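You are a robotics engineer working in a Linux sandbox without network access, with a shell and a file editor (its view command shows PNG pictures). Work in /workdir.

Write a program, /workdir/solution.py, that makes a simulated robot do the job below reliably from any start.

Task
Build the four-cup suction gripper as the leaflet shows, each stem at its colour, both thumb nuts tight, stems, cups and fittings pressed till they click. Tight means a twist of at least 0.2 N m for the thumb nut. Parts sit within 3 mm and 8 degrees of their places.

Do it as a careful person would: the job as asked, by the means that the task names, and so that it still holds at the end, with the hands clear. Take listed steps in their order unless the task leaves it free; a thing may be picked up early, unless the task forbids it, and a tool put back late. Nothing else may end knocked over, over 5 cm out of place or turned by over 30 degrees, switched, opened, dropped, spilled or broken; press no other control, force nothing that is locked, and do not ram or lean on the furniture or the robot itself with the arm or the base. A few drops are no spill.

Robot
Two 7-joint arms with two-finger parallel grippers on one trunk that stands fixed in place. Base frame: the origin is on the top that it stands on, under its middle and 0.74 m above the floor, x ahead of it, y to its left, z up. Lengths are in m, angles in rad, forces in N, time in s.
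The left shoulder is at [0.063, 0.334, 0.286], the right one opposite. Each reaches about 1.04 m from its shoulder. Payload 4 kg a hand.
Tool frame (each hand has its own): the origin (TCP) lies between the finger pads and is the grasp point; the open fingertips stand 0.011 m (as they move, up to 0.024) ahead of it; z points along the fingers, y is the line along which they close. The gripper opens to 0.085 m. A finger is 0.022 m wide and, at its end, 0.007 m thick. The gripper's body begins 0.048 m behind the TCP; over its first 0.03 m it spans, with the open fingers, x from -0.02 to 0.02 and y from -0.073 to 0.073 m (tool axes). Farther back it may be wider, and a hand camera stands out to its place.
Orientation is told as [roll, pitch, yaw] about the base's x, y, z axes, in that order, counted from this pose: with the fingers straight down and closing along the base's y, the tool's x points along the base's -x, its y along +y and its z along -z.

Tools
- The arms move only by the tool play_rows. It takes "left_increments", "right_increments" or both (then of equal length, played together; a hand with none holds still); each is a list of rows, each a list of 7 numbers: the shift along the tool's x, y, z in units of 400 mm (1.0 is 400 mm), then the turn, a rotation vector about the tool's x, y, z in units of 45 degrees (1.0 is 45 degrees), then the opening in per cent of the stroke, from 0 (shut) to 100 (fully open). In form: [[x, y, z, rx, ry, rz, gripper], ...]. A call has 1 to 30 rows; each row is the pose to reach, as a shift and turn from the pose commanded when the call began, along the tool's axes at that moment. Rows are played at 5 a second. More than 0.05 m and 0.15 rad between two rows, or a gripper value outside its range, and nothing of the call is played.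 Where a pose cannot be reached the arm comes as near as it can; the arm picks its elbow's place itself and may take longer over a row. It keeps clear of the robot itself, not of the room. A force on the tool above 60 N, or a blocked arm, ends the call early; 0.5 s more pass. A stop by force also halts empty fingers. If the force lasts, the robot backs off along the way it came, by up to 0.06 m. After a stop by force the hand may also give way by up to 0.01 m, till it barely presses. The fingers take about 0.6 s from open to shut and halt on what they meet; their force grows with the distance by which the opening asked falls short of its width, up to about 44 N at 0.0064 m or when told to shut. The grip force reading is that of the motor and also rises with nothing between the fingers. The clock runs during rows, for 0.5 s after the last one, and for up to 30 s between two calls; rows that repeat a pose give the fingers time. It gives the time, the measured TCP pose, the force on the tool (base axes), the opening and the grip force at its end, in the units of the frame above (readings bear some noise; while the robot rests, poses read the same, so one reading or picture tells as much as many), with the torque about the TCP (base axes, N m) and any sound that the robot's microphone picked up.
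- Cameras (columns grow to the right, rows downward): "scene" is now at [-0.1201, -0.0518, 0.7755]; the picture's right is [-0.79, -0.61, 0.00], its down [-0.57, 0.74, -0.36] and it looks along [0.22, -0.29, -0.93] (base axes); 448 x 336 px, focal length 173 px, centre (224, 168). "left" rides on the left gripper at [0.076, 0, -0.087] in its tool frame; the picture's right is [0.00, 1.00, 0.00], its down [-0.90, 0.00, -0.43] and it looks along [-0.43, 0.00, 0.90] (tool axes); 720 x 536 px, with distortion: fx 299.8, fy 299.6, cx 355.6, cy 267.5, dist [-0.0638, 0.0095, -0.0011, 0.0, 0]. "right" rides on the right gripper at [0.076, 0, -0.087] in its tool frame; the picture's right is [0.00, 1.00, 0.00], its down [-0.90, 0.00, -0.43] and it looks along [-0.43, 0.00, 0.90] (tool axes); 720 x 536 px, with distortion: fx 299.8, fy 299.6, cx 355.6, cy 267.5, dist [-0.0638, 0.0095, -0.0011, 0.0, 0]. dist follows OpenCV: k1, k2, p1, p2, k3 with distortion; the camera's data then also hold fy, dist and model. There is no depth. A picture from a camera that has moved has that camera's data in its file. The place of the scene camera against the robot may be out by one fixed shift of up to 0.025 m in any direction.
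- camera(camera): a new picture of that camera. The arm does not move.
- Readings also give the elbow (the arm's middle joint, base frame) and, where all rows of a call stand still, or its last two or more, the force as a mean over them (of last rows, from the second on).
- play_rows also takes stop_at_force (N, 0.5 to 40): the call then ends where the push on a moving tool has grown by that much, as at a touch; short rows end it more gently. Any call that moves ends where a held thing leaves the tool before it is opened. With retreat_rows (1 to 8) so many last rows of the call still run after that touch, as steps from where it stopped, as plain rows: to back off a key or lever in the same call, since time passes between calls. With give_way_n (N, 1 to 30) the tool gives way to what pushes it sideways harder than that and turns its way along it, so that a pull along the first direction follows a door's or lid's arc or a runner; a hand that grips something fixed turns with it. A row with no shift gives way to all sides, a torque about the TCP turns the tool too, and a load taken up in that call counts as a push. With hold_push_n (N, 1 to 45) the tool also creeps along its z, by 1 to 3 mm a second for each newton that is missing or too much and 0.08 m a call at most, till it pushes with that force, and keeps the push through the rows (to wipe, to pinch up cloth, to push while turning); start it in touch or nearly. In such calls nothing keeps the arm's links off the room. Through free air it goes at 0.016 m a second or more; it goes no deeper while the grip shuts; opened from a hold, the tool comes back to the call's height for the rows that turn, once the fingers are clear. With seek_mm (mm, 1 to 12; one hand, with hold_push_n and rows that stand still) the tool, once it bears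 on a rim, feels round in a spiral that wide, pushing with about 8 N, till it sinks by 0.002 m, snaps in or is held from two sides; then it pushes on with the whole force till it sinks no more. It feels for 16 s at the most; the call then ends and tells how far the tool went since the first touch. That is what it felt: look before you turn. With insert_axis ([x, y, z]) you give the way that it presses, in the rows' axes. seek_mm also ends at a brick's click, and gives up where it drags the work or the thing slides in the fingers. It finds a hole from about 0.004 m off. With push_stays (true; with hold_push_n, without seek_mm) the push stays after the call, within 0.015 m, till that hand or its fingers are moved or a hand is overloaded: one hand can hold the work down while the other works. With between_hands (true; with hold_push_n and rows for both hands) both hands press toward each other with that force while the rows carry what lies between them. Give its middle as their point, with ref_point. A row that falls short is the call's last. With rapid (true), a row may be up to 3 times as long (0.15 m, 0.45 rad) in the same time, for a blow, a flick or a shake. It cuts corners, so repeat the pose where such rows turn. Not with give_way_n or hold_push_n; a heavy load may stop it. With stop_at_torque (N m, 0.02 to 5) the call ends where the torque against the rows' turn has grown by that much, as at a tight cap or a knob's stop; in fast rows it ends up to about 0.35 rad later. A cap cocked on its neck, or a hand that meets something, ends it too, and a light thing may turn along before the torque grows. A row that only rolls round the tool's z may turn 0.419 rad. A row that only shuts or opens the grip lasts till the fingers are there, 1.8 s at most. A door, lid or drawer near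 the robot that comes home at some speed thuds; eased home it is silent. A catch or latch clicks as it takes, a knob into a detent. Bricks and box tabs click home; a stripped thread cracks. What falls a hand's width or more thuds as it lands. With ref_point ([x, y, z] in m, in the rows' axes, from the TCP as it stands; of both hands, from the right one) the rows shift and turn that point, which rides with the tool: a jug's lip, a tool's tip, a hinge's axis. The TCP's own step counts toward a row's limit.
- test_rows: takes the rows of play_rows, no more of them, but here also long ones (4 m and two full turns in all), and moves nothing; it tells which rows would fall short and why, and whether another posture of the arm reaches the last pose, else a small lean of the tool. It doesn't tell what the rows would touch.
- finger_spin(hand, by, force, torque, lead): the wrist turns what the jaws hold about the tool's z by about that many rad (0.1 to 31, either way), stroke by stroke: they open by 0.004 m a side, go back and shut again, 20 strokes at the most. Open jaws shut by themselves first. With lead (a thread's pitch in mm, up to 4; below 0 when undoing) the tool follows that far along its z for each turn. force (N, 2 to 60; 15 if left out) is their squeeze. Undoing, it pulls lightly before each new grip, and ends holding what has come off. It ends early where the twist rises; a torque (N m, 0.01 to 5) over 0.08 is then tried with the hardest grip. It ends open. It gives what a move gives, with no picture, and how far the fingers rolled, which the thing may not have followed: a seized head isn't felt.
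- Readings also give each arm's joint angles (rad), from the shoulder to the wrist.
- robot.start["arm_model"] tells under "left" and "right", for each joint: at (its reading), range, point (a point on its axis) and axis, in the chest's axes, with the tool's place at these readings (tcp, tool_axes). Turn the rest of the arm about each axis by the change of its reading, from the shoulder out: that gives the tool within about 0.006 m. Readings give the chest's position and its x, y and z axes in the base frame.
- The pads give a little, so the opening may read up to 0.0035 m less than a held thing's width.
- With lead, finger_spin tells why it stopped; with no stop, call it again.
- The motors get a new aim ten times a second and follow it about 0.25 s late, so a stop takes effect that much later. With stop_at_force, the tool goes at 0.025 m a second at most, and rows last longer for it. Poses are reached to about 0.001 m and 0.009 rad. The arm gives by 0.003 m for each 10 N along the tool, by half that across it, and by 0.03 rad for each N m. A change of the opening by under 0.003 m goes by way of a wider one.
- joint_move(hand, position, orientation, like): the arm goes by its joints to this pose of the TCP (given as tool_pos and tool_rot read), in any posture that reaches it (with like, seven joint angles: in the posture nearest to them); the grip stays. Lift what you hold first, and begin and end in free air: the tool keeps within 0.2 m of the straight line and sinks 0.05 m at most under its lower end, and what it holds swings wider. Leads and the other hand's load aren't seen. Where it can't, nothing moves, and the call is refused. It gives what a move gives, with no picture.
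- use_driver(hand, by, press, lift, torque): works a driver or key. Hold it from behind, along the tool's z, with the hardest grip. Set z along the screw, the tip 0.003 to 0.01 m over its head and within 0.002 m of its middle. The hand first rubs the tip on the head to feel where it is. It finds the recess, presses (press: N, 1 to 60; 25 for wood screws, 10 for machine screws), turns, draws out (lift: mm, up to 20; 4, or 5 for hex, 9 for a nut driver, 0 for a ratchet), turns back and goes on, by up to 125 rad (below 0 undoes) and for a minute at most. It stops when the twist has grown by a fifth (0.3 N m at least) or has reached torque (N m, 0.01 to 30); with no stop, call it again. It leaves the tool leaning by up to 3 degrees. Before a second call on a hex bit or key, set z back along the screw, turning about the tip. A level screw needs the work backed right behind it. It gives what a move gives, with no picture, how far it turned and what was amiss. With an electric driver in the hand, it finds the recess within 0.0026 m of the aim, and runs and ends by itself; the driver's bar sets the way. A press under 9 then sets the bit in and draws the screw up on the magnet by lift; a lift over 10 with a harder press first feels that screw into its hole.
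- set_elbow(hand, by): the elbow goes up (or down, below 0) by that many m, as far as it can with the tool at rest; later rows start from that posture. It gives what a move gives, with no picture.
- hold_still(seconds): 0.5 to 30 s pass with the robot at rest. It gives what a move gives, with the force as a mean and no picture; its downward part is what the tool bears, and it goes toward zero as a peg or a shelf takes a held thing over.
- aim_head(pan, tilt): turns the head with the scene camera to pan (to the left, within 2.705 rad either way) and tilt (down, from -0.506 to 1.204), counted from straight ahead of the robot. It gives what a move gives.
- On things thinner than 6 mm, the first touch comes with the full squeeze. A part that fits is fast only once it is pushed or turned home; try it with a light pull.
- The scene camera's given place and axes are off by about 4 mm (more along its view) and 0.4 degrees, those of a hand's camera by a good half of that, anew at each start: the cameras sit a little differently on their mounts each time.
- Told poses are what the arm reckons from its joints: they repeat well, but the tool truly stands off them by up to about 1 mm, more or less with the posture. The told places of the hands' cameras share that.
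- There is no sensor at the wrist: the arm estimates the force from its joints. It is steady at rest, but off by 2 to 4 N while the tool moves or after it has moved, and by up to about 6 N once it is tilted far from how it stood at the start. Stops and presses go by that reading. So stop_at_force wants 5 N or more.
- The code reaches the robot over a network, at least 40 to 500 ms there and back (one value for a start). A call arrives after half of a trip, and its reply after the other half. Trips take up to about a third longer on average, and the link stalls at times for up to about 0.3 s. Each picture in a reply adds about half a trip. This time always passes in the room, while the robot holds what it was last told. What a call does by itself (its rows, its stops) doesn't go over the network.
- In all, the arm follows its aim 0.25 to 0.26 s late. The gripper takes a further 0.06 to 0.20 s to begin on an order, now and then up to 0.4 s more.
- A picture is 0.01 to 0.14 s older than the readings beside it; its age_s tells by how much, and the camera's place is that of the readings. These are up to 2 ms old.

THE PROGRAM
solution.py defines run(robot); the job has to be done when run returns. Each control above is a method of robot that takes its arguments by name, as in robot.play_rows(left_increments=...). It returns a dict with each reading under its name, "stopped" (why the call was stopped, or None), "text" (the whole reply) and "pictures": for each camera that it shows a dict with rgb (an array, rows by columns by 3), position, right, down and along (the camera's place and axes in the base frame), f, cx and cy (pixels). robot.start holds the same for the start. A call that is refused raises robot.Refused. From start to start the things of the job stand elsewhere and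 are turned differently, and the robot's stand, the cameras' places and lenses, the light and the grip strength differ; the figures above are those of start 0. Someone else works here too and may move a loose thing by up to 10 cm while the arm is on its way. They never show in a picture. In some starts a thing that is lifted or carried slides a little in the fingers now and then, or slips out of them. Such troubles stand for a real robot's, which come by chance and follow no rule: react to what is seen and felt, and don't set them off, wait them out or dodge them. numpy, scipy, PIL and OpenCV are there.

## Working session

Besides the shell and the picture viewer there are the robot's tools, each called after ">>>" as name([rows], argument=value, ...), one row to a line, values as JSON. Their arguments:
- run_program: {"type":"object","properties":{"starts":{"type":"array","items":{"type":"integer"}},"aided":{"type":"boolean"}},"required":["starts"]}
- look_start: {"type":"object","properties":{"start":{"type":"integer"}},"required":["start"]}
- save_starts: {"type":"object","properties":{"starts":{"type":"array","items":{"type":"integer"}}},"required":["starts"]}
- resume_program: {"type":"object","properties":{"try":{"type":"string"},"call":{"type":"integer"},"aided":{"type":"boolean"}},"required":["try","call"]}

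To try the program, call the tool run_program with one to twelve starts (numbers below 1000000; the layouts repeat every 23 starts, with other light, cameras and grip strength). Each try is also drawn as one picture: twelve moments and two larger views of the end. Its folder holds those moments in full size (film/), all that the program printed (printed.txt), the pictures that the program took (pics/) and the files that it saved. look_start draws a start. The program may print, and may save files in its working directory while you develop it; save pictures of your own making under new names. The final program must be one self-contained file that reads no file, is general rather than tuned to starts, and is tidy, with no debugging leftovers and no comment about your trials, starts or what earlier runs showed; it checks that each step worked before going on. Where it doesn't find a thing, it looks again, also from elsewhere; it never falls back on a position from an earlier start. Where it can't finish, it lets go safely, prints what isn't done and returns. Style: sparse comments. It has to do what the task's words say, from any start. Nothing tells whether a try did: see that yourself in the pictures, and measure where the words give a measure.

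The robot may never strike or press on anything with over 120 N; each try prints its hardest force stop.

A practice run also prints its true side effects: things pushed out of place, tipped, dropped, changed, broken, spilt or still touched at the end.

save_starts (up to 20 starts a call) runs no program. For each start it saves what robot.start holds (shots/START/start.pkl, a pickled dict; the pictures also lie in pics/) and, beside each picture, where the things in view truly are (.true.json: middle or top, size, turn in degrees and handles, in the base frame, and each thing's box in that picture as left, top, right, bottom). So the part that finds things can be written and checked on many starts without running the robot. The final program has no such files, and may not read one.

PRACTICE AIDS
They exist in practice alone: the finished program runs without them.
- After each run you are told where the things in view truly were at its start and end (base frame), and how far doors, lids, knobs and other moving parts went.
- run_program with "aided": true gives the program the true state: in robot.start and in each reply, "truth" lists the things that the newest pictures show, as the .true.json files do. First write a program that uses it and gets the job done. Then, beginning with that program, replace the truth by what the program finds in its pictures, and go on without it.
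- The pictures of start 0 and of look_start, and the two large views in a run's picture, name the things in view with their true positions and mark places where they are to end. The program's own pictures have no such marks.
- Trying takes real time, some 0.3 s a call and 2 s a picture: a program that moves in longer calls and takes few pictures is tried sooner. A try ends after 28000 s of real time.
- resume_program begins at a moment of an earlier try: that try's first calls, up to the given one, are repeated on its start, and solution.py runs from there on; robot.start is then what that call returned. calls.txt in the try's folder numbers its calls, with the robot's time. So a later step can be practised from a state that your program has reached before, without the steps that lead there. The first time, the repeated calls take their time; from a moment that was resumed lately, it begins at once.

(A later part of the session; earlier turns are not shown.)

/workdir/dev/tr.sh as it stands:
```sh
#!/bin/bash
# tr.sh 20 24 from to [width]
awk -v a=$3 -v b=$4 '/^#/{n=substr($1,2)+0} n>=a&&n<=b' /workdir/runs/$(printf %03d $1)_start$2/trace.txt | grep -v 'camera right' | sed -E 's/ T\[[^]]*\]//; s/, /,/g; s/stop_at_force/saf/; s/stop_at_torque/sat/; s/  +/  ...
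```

```bash
cd /workdir; dev/tr.sh 22 33 505 575 200 | grep -v "^ measure_hold \[[^|]*$"
```

```text
 confirm [121.7,29.9,11.0] tilt 0 ax [0.0,0.0,1.0] yaw 139.0 | fit 0.88 [-0.3,0.0,-0.0] ; merit 0.60
#506 1096.9 r p[121.9,29.8,103.5] r[0.002,0.0,-2.81] F[0.8,-0.8,-1.1] o0.0296 g0.0 
#507 1099.3 r {saf: 7} p[122.0,29.7,65.8] r[0.002,0.0,-2.81] F[0.3,-0.2,0.0] o0.0296 g0.0 
#508 1100.5 r p[122.3,30.0,66.1] r[0.002,0.0,-2.81] F[0.2,0.1,0.4] o0.0161 g44.6 
#509 1102.3 r {saf: 11} p[122.4,29.8,86.3] r[0.002,0.0,-2.81] F[2.2,0.2,-1.1] o0.0161 g44.3 
#510 1107.5 r p[308.6,-404.9,123.7] r[0.0,0.0,-2.876] F[1.0,-0.3,-1.1] o0.0161 g44.7 
 measure_hold [-0.1,-0.0,55.2] tilt 180 ax [0.0,0.0,-1.0] yaw 60.0 | fit 0.72 [-0.1,-0.0,0.1,0.0,-0.0,0.0]
 follow_body True [307.7,-308.7,0.0] tilt 0 ax [0.0,0.0,1.0] yaw 90.2 | fit 0.78 [0.3,0.3,0.0,2.9]
#512 1110.0 r p[308.3,-404.5,105.9] r[0.0,0.0,-2.876] F[1.5,-1.4,-1.1] o0.0161 g44.3 
#513 1112.1 r {saf: 10} p[308.1,-404.5,96.3] r[0.0,0.0,-2.876] F[1.8,-1.3,-0.1] o0.0161 g45.1 
#514 1113.3 r p[308.2,-404.7,96.5] r[0.0,0.0,-2.876] F[1.7,-1.1,-0.2] o0.0161 g44.8 
#515 1114.3 r p[308.0,-404.4,95.8] r[0.002,0.0,-2.876] F[1.6,-1.7,2.2] o0.0161 g44.6 
#516 1115.2 r p[308.4,-404.6,94.9] r[0.002,0.0,-2.876] F[0.6,-2.1,3.9] o0.0161 g44.5 {heard: snap}
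#517 1116.8 r p[308.3,-404.6,94.9] r[0.0,0.0,-2.876] F[1.0,-1.4,-0.4] o0.0231 g0.1 
#518 1118.2 r p[308.0,-404.9,126.9] r[0.002,0.002,-2.876] F[1.2,-0.2,-1.2] o0.0231 g0.0 
 install ======== yellow stem -32
 grasp [122.3,-90.2,66.1] tilt 180 ax [0.0,0.0,-1.0] yaw -163.5 16
#519 1121.8 r p[122.5,-90.0,115.1] r[-0.002,-0.004,-2.855] F[1.9,0.1,-0.1] o0.0304 g0.1 
 confirm [121.8,-90.1,11.0] tilt 0 ax [0.0,0.0,1.0] yaw 61.5 | fit 0.92 [-0.5,0.1,-0.0] ; merit 0.69
#521 1123.3 r p[122.1,-90.5,103.3] r[-0.002,-0.005,-2.855] F[0.8,-0.1,0.0] o0.0304 g0.2 
#522 1125.7 r {saf: 7} p[122.2,-90.1,65.9] r[-0.002,-0.005,-2.855] F[1.1,0.3,0.1] o0.0304 g0.1 
#523 1126.8 r p[122.1,-90.2,65.9] r[0.005,0.002,-2.855] F[0.8,0.4,-1.3] o0.0161 g44.9 
#524 1128.6 r {saf: 11} p[122.2,-89.5,85.7] r[0.005,0.002,-2.855] F[0.8,0.0,-1.4] o0.0161 g45.3 
#525 1132.7 r p[307.7,-340.9,123.4] r[0.003,0.002,-1.567] F[1.4,-0.7,0.0] o0.0161 g44.7 
 measure_hold [-0.1,0.0,54.8] tilt 180 ax [0.0,0.0,-1.0] yaw 135.0 | fit 0.76 [-0.1,0.0,-0.3,0.0,-0.0,-0.0]
 follow_body True [308.0,-309.0,0.0] tilt 0 ax [0.0,0.0,1.0] yaw 90.1 | fit 0.85 [-0.3,-0.3,-0.0,-1.0]
#527 1135.1 r p[307.6,-340.8,106.0] r[0.001,0.003,-1.567] F[0.9,-0.1,-1.0] o0.0161 g44.7 
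#528 1137.3 r {saf: 10} p[308.0,-341.0,95.7] r[0.001,0.002,-1.567] F[0.0,-0.1,-0.7] o0.0161 g44.5 
#529 1138.5 r p[308.1,-341.0,95.7] r[0.002,0.003,-1.569] F[-0.2,0.0,-0.6] o0.0161 g45.1 
#530 1139.5 r p[308.2,-341.0,95.3] r[0.004,0.002,-1.569] F[0.2,-0.1,2.1] o0.0161 g45.2 
#531 1140.5 r p[308.0,-340.7,94.6] r[0.002,0.002,-1.569] F[-0.3,0.2,2.9] o0.0161 g45.0 {heard: snap}
#532 1141.8 r p[308.1,-340.5,93.2] r[0.002,0.002,-1.567] F[0.9,0.4,-1.0] o0.0231 g0.0 
#533 1143.2 r p[307.5,-340.7,127.4] r[0.004,0.003,-1.567] F[0.9,0.1,-1.5] o0.0231 g0.0 
 install ======== green stem 32
 grasp [122.0,89.7,66.1] tilt 180 ax [0.0,0.0,-1.0] yaw -149.1 16
#534 1144.7 r p[307.5,-340.8,210.1] r[0.004,0.003,-1.567] F[1.1,-0.1,-0.5] o0.0231 g0.0 
#535 1150.0 r joint_move {position: [0.33379759724241026,-0.3416850051974873,0.21001886013846824],orientation: [0.004,0.003,-1.567],like: [-0.03114811459268919,0.3,0,2.1,0,0.8,1.6045787876353854]} p[3
#536 1154.2 r p[122.1,89.6,115.0] r[0.0,-0.002,-2.599] F[1.5,-0.3,-0.5] o0.0304 g0.0 
 confirm [122.2,89.9,11.0] tilt 0 ax [0.0,0.0,1.0] yaw -59.1 | fit 0.88 [0.3,0.3,-0.0] ; merit 0.54
#538 1155.7 r p[122.1,90.2,103.2] r[0.0,-0.002,-2.608] F[1.6,-1.6,-0.1] o0.0304 g0.1 
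#539 1158.1 r {saf: 7} p[123.0,90.2,66.1] r[-0.002,-0.002,-2.608] F[0.3,0.7,0.3] o0.0304 g0.1 
#540 1159.4 r p[123.0,90.3,66.4] r[-0.002,-0.002,-2.599] F[-0.7,0.4,0.1] o0.0161 g44.3 
#541 1161.2 r {saf: 11} p[122.4,90.3,86.5] r[-0.002,0.0,-2.599] F[1.2,0.0,-2.3] o0.0161 g45.2 
#542 1165.9 r p[307.8,-277.2,122.9] r[0.005,-0.001,-1.568] F[0.5,0.6,-1.3] o0.0156 g44.4 
 measure_hold [-11.4,-1.3,69.5] tilt 162 ax [0.31,0.02,-0.95] yaw -90.0 | fit 0.50 [-0.2,-0.1,0.1,-0.0,-0.0,0.0] ; fit 0.53 [-0.2,-0.1,0.3,-1.6,-8.1,-0.0] ; fit 0.50 [0.4,-0.6,16.4,14.5,-319.3,2.3] ; 
 follow_body True [308.1,-308.6,0.0] tilt 0 ax [0.0,0.0,1.0] yaw 90.1 | fit 0.79 [0.4,-0.2,-0.0,-1.0]
#544 1169.0 r p[307.6,-286.9,132.5] r[0.025,0.318,-1.56] F[1.3,-0.6,-1.4] o0.0156 g45.1 
#545 1170.6 r p[307.8,-286.9,120.5] r[0.023,0.318,-1.56] F[1.0,-1.9,-0.4] o0.0156 g45.0 
#546 1172.9 r {saf: 10} p[308.2,-287.1,110.7] r[0.023,0.318,-1.56] F[2.5,-1.6,-2.3] o0.0156 g45.0 
#547 1174.1 r p[308.3,-287.1,111.0] r[0.025,0.318,-1.56] F[2.2,-1.5,-2.3] o0.0156 g45.3 
#548 1175.1 r p[308.2,-287.4,109.4] r[0.023,0.318,-1.56] F[1.5,-0.9,-2.6] o0.0156 g44.5 
#549 1176.0 r p[308.1,-287.4,108.4] r[0.023,0.318,-1.56] F[1.4,-0.3,-2.1] o0.0156 g44.7 
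#550 1177.0 r p[308.2,-287.5,108.5] r[0.025,0.318,-1.56] F[1.7,-0.1,-2.1] o0.0156 g44.9 
#551 1178.0 r p[308.2,-287.5,107.3] r[0.023,0.318,-1.56] F[1.8,0.0,-1.8] o0.0156 g44.7 
#552 1179.0 r p[308.2,-287.4,106.2] r[0.023,0.318,-1.56] F[1.8,-0.4,-1.3] o0.0156 g45.1 
#553 1179.9 r p[308.2,-287.3,105.0] r[0.023,0.318,-1.56] F[1.3,-0.4,-2.2] o0.0156 g44.2 
#554 1181.0 r p[308.2,-287.3,105.1] r[0.025,0.318,-1.56] F[1.4,-0.6,-2.2] o0.0156 g45.2 
#555 1181.9 r p[307.7,-287.1,103.7] r[0.025,0.318,-1.56] F[1.5,-0.5,-1.5] o0.0156 g44.7 
#556 1182.9 r p[307.6,-287.0,103.7] r[0.025,0.318,-1.56] F[1.6,-0.4,-1.6] o0.0156 g44.4 
 !! green stem: it does not click; trying again
#557 1184.8 r {saf: 12} p[307.7,-286.9,127.7] r[0.025,0.318,-1.56] F[1.1,-0.9,-1.5] o0.0156 g44.8 
#558 1186.5 r p[308.0,-287.1,137.6] r[0.025,0.318,-1.56] F[0.6,-0.7,-1.5] o0.0156 g44.7 
 measure_hold [-11.4,-1.3,69.7] tilt 162 ax [0.31,0.02,-0.95] yaw -90.4 | fit 0.61 [0.1,-0.1,0.1,-0.0,-0.0,-5.1] ; fit 0.60 [0.2,-0.3,0.2,-5.9,-7.7,-2.5] ; fit 0.47 [-0.2,-0.0,4.5,-15.4,-93.6,-5.9] ; 
 follow_body True [308.5,-308.8,0.0] tilt 0 ax [0.0,0.0,1.0] yaw 90.1 | fit 0.80 [-0.2,-0.4,-0.0,0.5]
#560 1188.9 r p[308.3,-287.4,121.3] r[0.017,0.311,-1.571] F[0.5,-0.7,-1.0] o0.0156 g45.3 
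#561 1191.0 r {saf: 10} p[308.7,-287.3,111.3] r[0.017,0.311,-1.571] F[1.3,-1.6,-1.6] o0.0156 g44.5 
#562 1192.2 r p[308.7,-287.3,111.1] r[0.017,0.311,-1.571] F[1.8,-1.4,-1.7] o0.0156 g44.6 
#563 1193.2 r p[308.7,-287.4,110.0] r[0.017,0.311,-1.571] F[1.9,-1.8,-1.8] o0.0156 g44.7 
#564 1194.2 r p[308.5,-287.0,108.8] r[0.017,0.311,-1.571] F[1.7,-1.6,-2.0] o0.0156 g44.8 
#565 1195.2 r p[308.7,-286.9,107.4] r[0.017,0.311,-1.571] F[1.6,-1.7,-2.6] o0.0156 g44.7 
#566 1196.1 r p[308.8,-287.0,107.5] r[0.017,0.311,-1.571] F[1.6,-1.6,-2.4] o0.0156 g45.3 
#567 1197.1 r p[308.4,-287.1,106.4] r[0.017,0.311,-1.571] F[2.0,-1.8,-2.1] o0.0156 g44.8 
#568 1198.1 r p[308.6,-287.3,105.4] r[0.017,0.311,-1.571] F[1.8,-1.7,-1.7] o0.0156 g44.9 
#569 1199.0 r p[308.5,-287.1,104.2] r[0.017,0.311,-1.571] F[1.6,-1.9,-1.6] o0.0156 g44.8 
#570 1200.0 r p[308.6,-287.2,104.3] r[0.017,0.311,-1.571] F[1.4,-1.7,-1.3] o0.0156 g45.0 
#571 1201.0 r p[308.7,-287.2,103.4] r[0.019,0.311,-1.571] F[1.5,-2.0,-0.5] o0.0156 g45.4 
 !! green stem: it does not click; trying again
#572 1202.8 r {saf: 12} p[308.7,-287.6,127.9] r[0.017,0.311,-1.571] F[1.2,-0.9,-1.2] o0.0156 g44.4 
#573 1208.5 r p[300.7,-466.7,136.4] r[0.114,0.192,2.1] F[2.7,0.5,0.0] o0.0156 g45.0 
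#574 1210.5 r p[299.8,-499.1,103.4] r[0.023,0.311,1.621] F[2.5,-0.3,0.0] o0.0156 g44.8 
#575 1213.0 r {saf: 6} p[300.0,-498.5,76.3] r[0.025,0.311,1.621] F[0.4,1.1,-1.0] o0.0156 g45.1 
```

```bash
cd /workdir; cat src/d_kit.py src/g_room.py
```

```text
# ---------------------------------------------------------------- the kit (mm; x runs from AIR IN to EXHAUST)

PORTS = (-96, -32, 32, 96)
STUDS = (-64, 64)
AIR_IN, EXHAUST = -128, 128
FLANGE_TOP, BODY_TOP, GASKET_TOP, PLATE_TOP = 8, 34, 38, 48
THREAD_TOP, STUD_TOP, BARB_TOP = 54, 61, 92.5
BODY_WIDTH, POCKET_DEPTH = 54, 14
BOARD_TOP, RACK_TOP = 8, 20
SPIGOT, CUP_HEIGHT, THREAD_PITCH = 9, 34, 1
MARK_Y = -18


def body_shape():
    shape = Shape().box(284, BODY_WIDTH, 0, BODY_TOP, "pale").box(283, 103, 0, FLANGE_TOP, "", spacing=8.2)
    for x in PORTS:
        shape.ring(10, BODY_TOP, x)
    for x in (AIR_IN, EXHAUST):
        shape.ring(5.25, BODY_TOP, x)
    for x in STUDS:
        shape.turned([(3, BODY_TOP), (3, STUD_TOP - 1)], x=x).ring(3, STUD_TOP - 1, x)
    return shape


def board_shape(racks, pegs=()):
    shape = Shape().box(260, 240, 0, BOARD_TOP, "slate", spacing=8.2)
    for length, width, x, y in racks:
        shape.box(length, width, BOARD_TOP, RACK_TOP, "pale", x, y, spacing=8.2)
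    for x in pegs:
        shape.box(5, 5, BOARD_TOP, RACK_TOP, "", x, 8, spacing=8.2)
    return shape


def sheet_shape(thickness, port_radius, colour):
    shape = Shape().box(228, 52, 0, thickness, colour)
    for x in (0, *PORTS):
        shape.ring(port_radius, thickness, x)
    for x in STUDS:
        shape.ring(3.4, thickness, x)
    return shape


def plate_shape():
    shape = sheet_shape(10, 5.1, "dark")
    for x in PORTS:
        shape.box(25.3, 12.3, 9, 10.2, "vivid", x, MARK_Y, spacing=2.3)
    return shape


def round_shape(sections, rings):
    shape = Shape()
    for colour, profile in sections:
        shape.turned(profile, colour)
    for radius, z in rings:
        shape.ring(radius, z)
    return shape


@dataclass(frozen=True, eq=False)
class Kind:
    name: str
    shape: Shape
    width: float    # where the fingers hold it
    tips: float     # height of the fingertips over its foot
    stands: float   # height of its foot in the kit,
    entry: float    # where it meets the rim of its place,
    lowered: float  # where the hand has brought it in far enough,
    seated: float   # and in the finished gripper
    soft: bool = False
    steady: float = 0.0  # the lean in degrees from which it surely rights itself


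def fitting(name, sections, rings, width, tips, surface):
    spigot = ("", [(4, 0), (4.8, 0.9), (4.8, SPIGOT + 0.4)])
    seated = surface - SPIGOT + 0.7
    return Kind(name, round_shape([spigot] + sections, [(4.8, 0.7)] + rings), width, tips,
                RACK_TOP - SPIGOT, surface, seated + 1.5, seated)


BODY = body_shape()
COLUMN = Shape().turned([(52, 198), (52, 200)])
SHEET_BOARD = board_shape([(10, 142, x, 47) for x in (-80, 80)])
RACK_BOARD = board_shape([(180, 24, 0, -65), (220, 24, 0, 80)], pegs=(-90, -30, 30, 90))
PLUG = Kind("filter plug", round_shape(
    [("white", [(8, 0), (8.9, 0.8), (8.9, 13.2), (8, 14)])], [(8.9, 0.7), (8.9, 13.3)]),
    18, 6.5, BOARD_TOP, BODY_TOP, BODY_TOP - 5.5, BODY_TOP - POCKET_DEPTH, steady=30)
GASKET = Kind("gasket", sheet_shape(4, 5.95, "orange"), 52, -3, RACK_TOP, STUD_TOP, BODY_TOP + 4.5, BODY_TOP, soft=True)
PLATE = Kind("port plate", plate_shape(), 52, 0.5, RACK_TOP, STUD_TOP, GASKET_TOP + 1.5, GASKET_TOP + 0.4)
NUT = Kind("thumb nut", round_shape(
    [("brass", [(7, 0), (7, 4), (12.1, 4), (12.1, 15)])], [(7, 0), (12.1, 4.2), (12.1, 14.9), (3.5, 15)]),
    25, 4, BOARD_TOP, STUD_TOP, THREAD_TOP + 0.5, PLATE_TOP, steady=18)
COUPLER = fitting(
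    "hose coupler",
    [("brass", [(8.6, 9), (8.6, 16)]), ("pale", [(8, 15.6), (8, 37.5)]), ("orange", [(7.5, 37.1), (7.5, 39.5)])],
    [(8, 16), (7.5, 39.5), (4, 39.5)], 16, 26, BODY_TOP)
SENSOR = fitting(
    "vacuum sensor", [("purple", [(10.3, 9), (10.3, 32.5)]), ("pale", [(3.8, 32.1), (3.8, 34.6)])],
    [(10.3, 9.2), (10.3, 32.5), (3.8, 34.6)], 21, 16, PLATE_TOP)
SILENCER = fitting(
    "brass silencer", [("brass", [(8.6, 9), (8.6, 15), (7.8, 15), (6.2, 42.2)])], [(6.2, 42.2)], 14.5, 26, BODY_TOP)
STEMS = {colour: fitting(
    f"{colour} stem", [(colour, [(7.9, 9), (7.9, 44.4)]), ("brass", [(3.4, 44), (3.4, 52)])],
    [(7.9, 9.3), (7.9, 44.4), (3.4, 52)], 16, 31, PLATE_TOP) for colour in ("red", "yellow", "green", "blue")}
CUP = Kind("bellows cup", round_shape(
    [("teal", [(8.2, 0), (8.2, 11), (13.3, 16), (10, 20), (14.3, 24), (11, 27.5), (17, CUP_HEIGHT)])],
    [(8.2, 0), (13.3, 16), (14.3, 24), (17, CUP_HEIGHT)]),
    34, 12, BOARD_TOP, BARB_TOP, BARB_TOP - 4, BARB_TOP - 8, soft=True, steady=8)
FITTINGS = (COUPLER, SENSOR, SILENCER, *STEMS.values())


# ---------------------------------------------------------------- room for the hand

MAP_CORNER, MAP_CELLS = np.array([-0.05, -1.05]), np.array([620, 1500])
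MARGINS = (1, 3, 6, 10)
STEEPEST_LEAN = 56 * DEG


class Relief:
    """A height map, in cells of a millimetre, of the things on the table."""

    def __init__(self, things):
        points = np.concatenate([np.zeros((1, 3))] + [apply(pose, shape.skin) for shape, pose in things])
        points = points[np.argsort(points[:, 2])]
        heights = np.zeros(MAP_CELLS, np.float32)
        heights[self.cells(points)] = points[:, 2].clip(0)
        self.maps = {0: cv2.morphologyEx(heights, cv2.MORPH_CLOSE, np.ones((3, 3)))}

    @staticmethod
    def cells(points):
        index = ((points[..., :2] - MAP_CORNER) / MM).round().astype(int).clip(0, MAP_CELLS - 1)
        return index[..., 0], index[..., 1]

    def heights(self, points, margin=0):
        if margin not in self.maps:
            disc = cv2.getStructuringElement(cv2.MORPH_ELLIPSE, (2 * margin + 1,) * 2)
            self.maps[margin] = cv2.dilate(self.maps[0], disc)
        return self.maps[margin][self.cells(points)]

    def gaps(self, poses, cloud, margin):
        """For each pose of the cloud: how far it is above whatever lies within the margin (mm) of it."""
        gaps = []
        for batch in np.array_split(poses, len(poses) // 300 + 1):
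            points = cloud @ batch[:, :3, :3].transpose(0, 2, 1) + batch[:, None, :3, 3]
            gaps.append((points[..., 2] - self.heights(points, margin)).min(1))
        return np.concatenate(gaps)

    def elbow_room(self, tools, width):
        """For each tool pose: how many of the margins are free round fingers that hold this width (mm)."""
        room = np.zeros(len(tools), int)
        for passed, margin in enumerate(MARGINS):
            index = np.flatnonzero(room == passed)
            room[index] += self.gaps(tools[index], hand_cloud(width, width + 7), margin) > 0.4 * MM
        return room


def block(low, high, counts):
    points = np.array(list(itertools.product(*map(np.linspace, low, high, counts))))
    return points[(np.isclose(points, low) | np.isclose(points, high)).any(1)]


@lru_cache(None)
def hand_cloud(shut, opened):
    """Points on the hand in the tool frame, its fingers swept between two openings (mm)."""
    finger = block((-11, 0, 0), (11, 1, 42), (7, 4, 13))
    outer = opened / 2 + np.interp(finger[:, 2], (3, 15, 42), (7.3, 14, 16))
    finger = np.c_[finger[:, 0], shut / 2 + finger[:, 1] * (outer - shut / 2), finger[:, 2]]
    knuckles = block((-20, -1, 44), (20, 1, 110), (7, 13, 9))
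    knuckles[:, 1] *= np.interp(knuckles[:, 2], (44, 80), (opened / 2 + 31, 75))
    tip = finger_reach(shut * MM) / MM
    fingers = np.r_[finger, finger * (1, -1, 1), knuckles] * (1, 1, -1) + (0, 0, tip)
    camera = block((45, -22, -112), (92, 22, -80), (6, 6, 4))
    wrist = block((-42, -42, -280), (42, 42, -85), (6, 6, 12))
    return np.r_[fingers, camera, wrist] * MM


@dataclass(eq=False)
class Hold:
    """How a part sits in the hand: its pose in the tool frame, and its width (mm) between the pads."""
    pose: np.ndarray
    width: float
    flaw: float = 0.0

    @property
    def askew(self):
        return np.pi - tilt_of(self.pose)


def hold_at(point, width, depth, angle=0.0, side=0.0, flaw=0.0):
    """The hold that has a point of the part at a depth between the fingers, its axis turned about the pads' normal."""
    pads = frame((side * MM, 0, finger_reach(width * MM) - depth * MM), (0, np.pi + angle, 0))
    return Hold(pads @ frame(-np.array(point) * MM), width, flaw)


def usual_hold(kind):
    return hold_at((0, 0, kind.tips), kind.width, 0)


@lru_cache(None)
def other_holds(kind):
    """The holds that keep a part securely, for when it does not stand free and upright."""
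    shape = kind.shape
    if not shape.round:
        return [hold_at((x, 0, tips), kind.width, 0, angle, flaw=abs(x) / 60 + abs(angle) + tips / 12)
                for x in range(-84, 85, 12) for angle in (0, -0.3, 0.3)
                for tips in (-3, -1, 0.7, 3, 5) if tips < shape.middle[2] / MM]
    holds, middle = [], shape.middle / MM
    skin = shape.skin[shape.skin[:, 1] >= 0] / MM - middle
    spine = skin[(skin[:, 1] == 0) & (skin[:, 0] > 0)]
    for side, depth in itertools.product(range(-16, 17, 4 if middle[2] > 10 else 2), range(-12, 27, 2)):
        for angle in np.arange(-180, 180, 10) * DEG:
            turn = frame((side, 0, -depth), (0, np.pi + angle, 0))
            skin_in, spine_in = (np.minimum(11 - abs(p[:, 0]), -p[:, 2]) for p in (apply(turn, skin), apply(turn, spine * UP)))
            half = skin[skin_in > -2, 1].max(initial=0)
            touch = (spine[:, 0] > half - 0.5) & (spine_in > 0)
            if half > 6 and spine_in[touch].max(initial=0) > 2.9:
                flaw = (0.4 * ramp(spine_in[touch].max(), 8, 3) + 0.2 * ramp(np.ptp(spine[touch, 2]), 12, 0)
                        + abs(spine[touch, 2].mean()) / 60)
                holds.append(hold_at(middle, round(2 * half), depth, angle, side, flaw))
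        bite = min(11 - abs(side), depth)
        if bite > 2.9 and not kind.soft:
            ends = hold_at((0, 0, 0), round(2 * middle[2]), depth, 0, side, 0.2 + 0.5 * ramp(bite, 8, 3))
            holds += [Hold(ends.pose @ frame(rotvec=(sign * np.pi / 2, 0, 0)) @ frame(-shape.middle), ends.width, ends.flaw)
                      for sign in (1, -1)]
    return holds


def turned_over(pose, shape):
    return pose @ frame(2 * shape.middle, (np.pi, 0, 0))


def same_poses(kind, pose, taking=False):
    """The poses that count as the same for this kind of part; a hand can take any sheet from either side."""
    if kind.shape.round:
        turns = np.arctan2(pose[2, 1], pose[2, 0] + 1e-9) + np.arange(0, 360, 15) * DEG
    else:
        turns = (0, np.pi) if kind is GASKET or taking else (0,)
    return np.array([pose @ flat(0, 0, 0, turn) for turn in turns])


def strain(arm, tools):
    """How awkward each tool pose is; infinite where it is out of the question."""
    lean = np.arccos(-tools[:, 2, 2].clip(-1, 1))
    possible = arm.reaches(tools) & (lean < STEEPEST_LEAN) & (abs(tools[:, 2, 1]) < 0.6)
    return np.where(possible, 0.4 * lean + abs(tools[:, 2, 1]) + 0.06 * arm.posture(tools)[3] ** 2, np.inf)


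def stance(arm, relief, hold, places, like=None):
    """The handiest tool pose that holds a part at one of the places, or None."""
    tools = places @ inverse(hold.pose)
    cost = strain(arm, tools)
    if like is not None:
        cost += 0.3 * (1 - tools[:, :3, 1] @ like[:3, 1])
    tools, cost = tools[cost < np.inf], cost[cost < np.inf]
    room = relief.elbow_room(tools, hold.width)
    return tools[np.where(room > 0, cost - 0.3 * room, np.inf).argmin()] if room.any() else None


def plan_grasp(arm, relief, kind, pose, seats, failed):
    """The tool pose and width to take a part with: if it can be, one that needs no second grip to reach the seats."""
    def more_grips(hold):
        if hold.askew < STEEPEST_LEAN and stance(arm, relief, hold, seats) is not None:
            return 0
        if hold.askew > STEEPEST_LEAN + kind.steady * DEG:
            return 2.5 if hold.askew < 138 * DEG else 4
        hand = apply(inverse(hold.pose), hand_cloud(hold.width, hold.width + 7))
        leaning = same_poses(kind, frame(rotvec=(0, kind.steady * DEG, 0)))[:, 2, :3].T
        return 1 if ((hand @ leaning).min(0) - (kind.shape.hull @ leaning).min(0)).max() > -1.5 * MM else 2.5

    def tried(tools):
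        return sum(ramp(np.linalg.norm((tools - tool)[..., :3, :] * (1, 1, 1, 30), axis=(-2, -1)), 1.0, 0.3) for tool in failed)

    places = same_poses(kind, pose, True)
    if tilt_of(pose) < 12 * DEG:
        tool = stance(arm, relief, usual_hold(kind), places, tool_at((0, 0, 0), np.pi))
        if tool is not None and tried(tool) < 1.5:
            return tool, kind.width
    if kind is PLUG:
        places = np.r_[places, same_poses(kind, turned_over(pose, kind.shape))]
    holds = other_holds(kind)
    tools = np.concatenate([places @ inverse(hold.pose) for hold in holds])
    which = np.repeat(np.arange(len(holds)), len(places))
    widths, flaws = np.array([(hold.width, hold.flaw) for hold in holds])[which].T
    cost = strain(arm, tools) + flaws + tried(tools)
    for width in set(widths):
        index = np.flatnonzero((cost < np.inf) & (widths == width))
        cost[index] += np.array((np.inf, 0.7, 0.3, 0.1, 0))[relief.elbow_room(tools[index], width)]
    for number in set(which[cost < np.inf]):
        cost[which == number] += 0.7 * more_grips(holds[number])
    if cost.min() == np.inf:
        raise Mishap("there is no room for the fingers")
    return tools[cost.argmin()], widths[cost.argmin()]


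def free_spots(arm, relief, size):
    """Level squares of this half size that the hand can reach from all sides, nearest first."""
    spots = np.mgrid[0.16:0.31:0.01, -0.86:0.24:0.01, 0:1].reshape(3, -1).T
    patch = np.mgrid[-size:size:0.006, -size:size:0.006, 0:1].reshape(3, -1).T
    ground = relief.heights(spots[:, None] + patch, 3)
    spots[:, 2] = ground.max(1)
    spots = spots[(np.ptp(ground, axis=1) < MM) & (np.linalg.norm((spots - arm.shoulder)[:, :2], axis=1) > 0.3)
                  & (spots[:, 2] < RACK_TOP * MM)]
    return spots[np.argsort(np.linalg.norm(spots - arm.aim[:3, 3], axis=1) + RANDOM.uniform(0, 0.04, len(spots)))]


def plan_set_down(arm, relief, kind, hold):
    """The tool pose that puts a round part down close by, as nearly upright as it goes, or None."""
    shape = kind.shape
    for tilt in sorted({0, kind.steady / 2, kind.steady, 90, 180}) if shape.round else ():
        for spot in free_spots(arm, relief, 0.026 if tilt < 90 else 0.038)[:120:4]:
            bearing = np.arctan2(*(spot - arm.shoulder)[1::-1])
            place = flat(0, 0, 0, bearing - np.sign(bearing) * 1.2) @ frame(rotvec=(0, tilt * DEG, 0)) @ frame(-shape.middle)
            place = shifted(place, spot - UP * apply(place, shape.skin)[:, 2].min())
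            for drop in (0, 3) if tilt < 90 else (0, 3, 7):
                tool = stance(arm, relief, hold, same_poses(kind, raised(place, drop * MM)))
                if tool is not None:
                    return tool
    return None
```

```bash
cd /workdir; cat /tmp/t6.py; python3 /tmp/t6.py 22 2>&1 | tail -60 | cut -c1-260; for s in 34 38; do grep -A14 "green stem 32" runs/022_start$s/trace.txt | grep -E "camera|measure_hold.*\|" | cut -c1-330; done
```

```text
import sys,time; sys.path.insert(0,'/workdir/dev')
from off import *
res={}
for d in sorted(glob.glob(f'/workdir/runs/{int(sys.argv[1]):03d}_*')):
    s=int(d.split('start')[1]); R=Run((int(sys.argv[1]),s)); last=None
    for w in worlds(R):
        if w['load'] is None or R.log[w['n']-1]['name']!='camera' or w['load']==last: continue
        last=w['load']; j=bench(w); q=R.shot(w['n']); part=j.load; sh=part.kind.shape; before=j.hold.pose
        tr=R.log[w['n']-1]['truth']; tb=[t for t in tr if t['name']=='gripper body']; T=truths(R,[w['n']],part.kind.name)
        if not tb or not T: continue
        T=min(T,key=lambda c:norm(c-q.tool[:3,3])); tb=tp(tb[0]); hole_t=apply(tb,(part.port*MM,0,0))
        b0=j.body; j.follow_body(q); hole=apply(j.body,(part.port*MM,0,0)); A=q.tool[:3,:3].T
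        pads=apply(inverse(before),(0,0,finger_reach(q.opening)-.007)); row=[*(A@(hole-hole_t))[:2]*1000]
        for spread in (None,(MM,MM,.4*MM,.02,.05,.02),(MM,MM,.4*MM,.001,.001,.02),(MM,MM,MM,.001,.001,.02)):
            H=before
            if spread: v,sr=fit(lambda v:[Sight(q,sh,q.tool@nudged(before,pads,v))],spread,(4,3,2,1.5)); H=nudged(before,pads,v)
            row+=[*(A@((q.tool@H)[:3,3]-T))[:2]*1000]
        row+=[(apply(q.tool@H,sh.middle)-T)[2]*1000,(apply(q.tool@before,sh.middle)-T)[2]*1000,sr,wrap(yaw_of(j.body)-yaw_of(tb))/DEG]
        res.setdefault(part.kind.name,[]).append([s]+row)
np.set_printoptions(precision=1)
print('start hole(xy) nominal free fixed fixedz dz dznom share dyaw')
for k,v in res.items():
    v=np.array(v); print(k); print(v if len(v)<6 else np.array([v.mean(0),v.std(0)]))
start hole(xy) nominal free fixed fixedz dz dznom share dyaw
filter plug
[[34.5 -0.2  0.   0.2 -0.  -0.2 -0.1 -0.  -0.1 -0.1 -0.1 -0.5 -0.4  0.8  0. ]
 [ 3.5  0.4  0.5  0.5  0.4  0.5  0.4  0.5  0.4  0.4  0.4  0.4  0.5  0.1  0.3]]
gasket
[[34.5 -0.1  0.   0.1  0.2 -0.1  0.2  0.   0.2  0.   0.2 -0.1  0.   0.7 -0. ]
 [ 3.5  0.3  0.4  0.4  0.5  0.5  0.6  0.4  0.6  0.4  0.6  0.3  0.4  0.   0.3]]
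port plate
[[34.5 -0.2 -0.1  0.3  0.   0.2 -0.   0.2 -0.   0.2 -0.   0.   0.1  0.8 -0. ]
 [ 3.5  0.6  0.6  0.5  0.4  0.4  0.5  0.4  0.5  0.4  0.5  0.2  0.3  0.   0.3]]
thumb nut
[[34.7  0.3 -0.4  0.5 -0.   0.2 -0.1  0.4 -0.1  0.5 -0.1 -0.  -0.2  0.8 -0. ]
 [ 3.5  0.6  0.7  0.6  0.4  0.6  0.3  0.6  0.4  0.6  0.4  0.8  0.8  0.   0.3]]
hose coupler
[[31.  -1.  -0.  -0.2  0.2 -0.2  0.3  0.3  0.2 -0.   0.3 -0.1  0.7  0.6 -0.8]
 [33.  -1.2 -0.1  0.2 -0.1 -1.2  0.3 -0.4 -0.1 -0.4 -0.1 -0.6 -0.7  0.7 -0. ]
 [34.   0.6  0.5  0.7 -0.5  0.2 -0.6  0.3 -0.6  0.2 -0.6 -0.6 -0.6  0.8  0.3]
 [38.   0.8  0.3 -0.1  0.2  0.2 -0.2  0.2 -0.  -0.1  0.  -0.3  0.2  0.7 -0.3]
 [40.  -0.5 -0.6  0.1  0.6 -0.3  0.8  0.3  0.8  0.   0.8 -1.1 -0.6  0.7 -0.5]]
vacuum sensor
[[31.   0.7 -0.1  0.6  0.4  0.1  0.4  0.6  0.3  0.3  0.2 -0.8  0.1  0.8 -0.9]
 [33.  -0.6 -0.3  0.9  0.1 -0.2  0.1  0.4  0.   0.1  0.1 -0.9 -0.4  0.9 -0. ]
 [34.   0.2  0.5  0.9 -0.1 -0.  -0.1  0.5 -0.3  0.3 -0.2 -0.2  0.1  0.8  0.2]
 [38.   0.9  0.1  0.2  0.  -0.4 -0.2  0.  -0.2 -0.3 -0.1 -1.3 -0.6  0.8 -0.3]
 [40.   0.4 -0.5  0.5 -0.2  0.  -0.1  0.6 -0.3  0.4 -0.3 -0.4  0.4  0.8 -0.4]]
brass silencer
[[31.   2.3  0.5  1.7 -0.4  1.3 -0.5  1.  -0.4  1.2 -0.4 -0.5 -0.8  0.8 -0.9]
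 [33.  -0.8 -0.5  1.1 -0.2  0.1  0.1  0.4 -0.2  0.6 -0.2 -0.3 -0.7  0.9  0. ]
 [34.  -0.7  0.2 -0.1  0.4 -0.   0.4  0.1  0.2  0.   0.2  0.2  0.2  1.   0.2]
 [38.   0.5  0.6 -0.1  0.3 -0.3  0.2 -0.2  0.  -0.2  0.  -0.1 -0.1  0.9 -0.4]
 [40.   1.2 -0.1  0.1 -0.1  0.4 -0.1  0.5  0.1  0.4  0.1 -0.7 -0.5  0.9 -0.5]]
red stem
[[31.  -0.4 -0.3  1.  -0.2  0.1 -0.2  0.7 -0.2  0.5 -0.2 -0.4 -0.1  0.6 -0.9]
 [33.   0.1 -0.3 -0.4 -0.2 -0.5 -0.2 -0.4 -0.2 -0.4 -0.2 -0.5 -0.4  0.7  0.2]
 [34.   0.3  0.8  1.1 -0.1 -0.1 -0.2  0.3 -0.   0.3 -0.  -1.  -1.   0.7  0.2]
 [38.   0.9  0.5  0.   0.7 -0.3  0.6 -0.2  0.6 -0.2  0.6 -0.9 -0.9  0.7 -0.2]
 [40.  -0.5 -0.6  0.6 -0.1  0.2  0.   0.4  0.1  0.3  0.1 -0.6 -0.4  0.7 -0.5]]
yellow stem
[[31.   0.4  0.2  0.5  0.5  0.4  0.3  0.4  0.5  0.4  0.5 -1.2 -1.2  0.7 -0.9]
 [33.  -0.   0.1  0.2 -0.2 -0.2 -0.4 -0.1 -0.2  0.1 -0.2 -0.4 -0.7  0.7  0.1]
 [34.  -0.7  0.2 -0.3 -0.4 -0.7 -0.2 -0.5 -0.4 -0.5 -0.4 -0.3 -0.5  0.8  0.2]
 [38.  -0.2  0.7  0.6  0.5  0.3  0.6  0.3  0.4  0.5  0.4 -0.1 -0.5  0.7 -0.2]
 [40.   0.9  0.4 -0.3  0.2 -0.2  0.1 -0.2  0.2 -0.2  0.2 -0.2 -0.3  0.8 -0.4]]
green stem
[[31.   0.3  1.2  0.1  0.3 -0.5  0.6 -0.4  0.4 -0.3  0.4 -0.5 -0.7  0.7 -0.9]
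 [33.   0.4  0.1  0.8 -0.   0.2 -0.2  0.6 -0.1  0.5 -0.1  1.7  1.8  0.5  0.1]
 [34.  -0.6  0.   0.2 -0.1 -0.3  0.1 -0.1 -0.  -0.  -0.   0.2 -0.   0.6  0.3]
 [38.  -0.3  0.6 -0.4  0.3  0.2  0.1 -0.2  0.4 -0.3  0.4 -1.2 -1.   0.5 -0.1]
 [40.   0.7  0.4  0.2 -0.2  0.2 -0.2  0.1 -0.1  0.1 -0.1 -1.3 -1.3  0.8 -0.4]]
blue stem
[[31.   2.1  1.2  1.   0.6  0.5  0.5  0.6  0.7  0.5  0.6 -1.2 -1.   0.7 -1. ]
 [34.   0.1  1.   0.   1.1 -0.3  1.2 -0.1  1.1 -0.1  1.1 -1.1 -1.2  0.8  0.2]
 [40.   1.5  0.1  0.9  0.   0.3  0.6  0.8  0.3  0.8  0.3 -0.7 -0.7  0.7 -0.5]]
bellows cup
[[35.5  0.6 -0.   0.6  0.2  0.7  0.2  0.7  0.2  0.7  0.2  0.2  0.3  0.9 -0.7]
 [ 4.5  0.9  0.4  0.4  0.4  0.4  0.3  0.4  0.3  0.3  0.3  0.2  0.2  0.   0.2]]
#742 camera right 
#748 camera right 
   measure_hold [-11.6, 0.8, 70.6] tilt 161 ax [0.32, -0.0, -0.95] yaw -43.5 | fit 0.61 [-0.2, 0.1, -0.2, -0.0, -0.0, -0.0] ; fit 0.62 [0.3, -0.0, -0.9, -4.0, -11.7, -0.0] ; fit 0.69 [0.6, 0.7, 17.7, -1.8, -333.8, -0.3] ; fit 0.70 [0.6, 0.7, 17.4, -1.7, -326.4, -0.3] ; fit 0.70 [0.5, 0.7, 17.3, -1.2, -323.0, -0.2] ; fit 0.69 [0.
#514 camera right 
#520 camera right 
   measure_hold [-15.5, 0.0, 64.9] tilt 156 ax [0.41, -0.01, -0.91] yaw 73.6 | fit 0.47 [0.1, 0.1, 0.1, 0.0, -0.0, -0.0] ; fit 0.56 [-0.2, 0.5, 0.2, 19.1, 19.6, -0.2] ; fit 0.56 [0.1, -0.4, 13.1, -10.0, -423.9, -2.1] ; fit 0.56 [0.1, -0.4, 13.1, -9.5, -421.5, -2.0] ; fit 0.57 [0.2, -0.4, 13.1, -10.0, -424.4, -2.1] ; fit 0.56 [0.
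```

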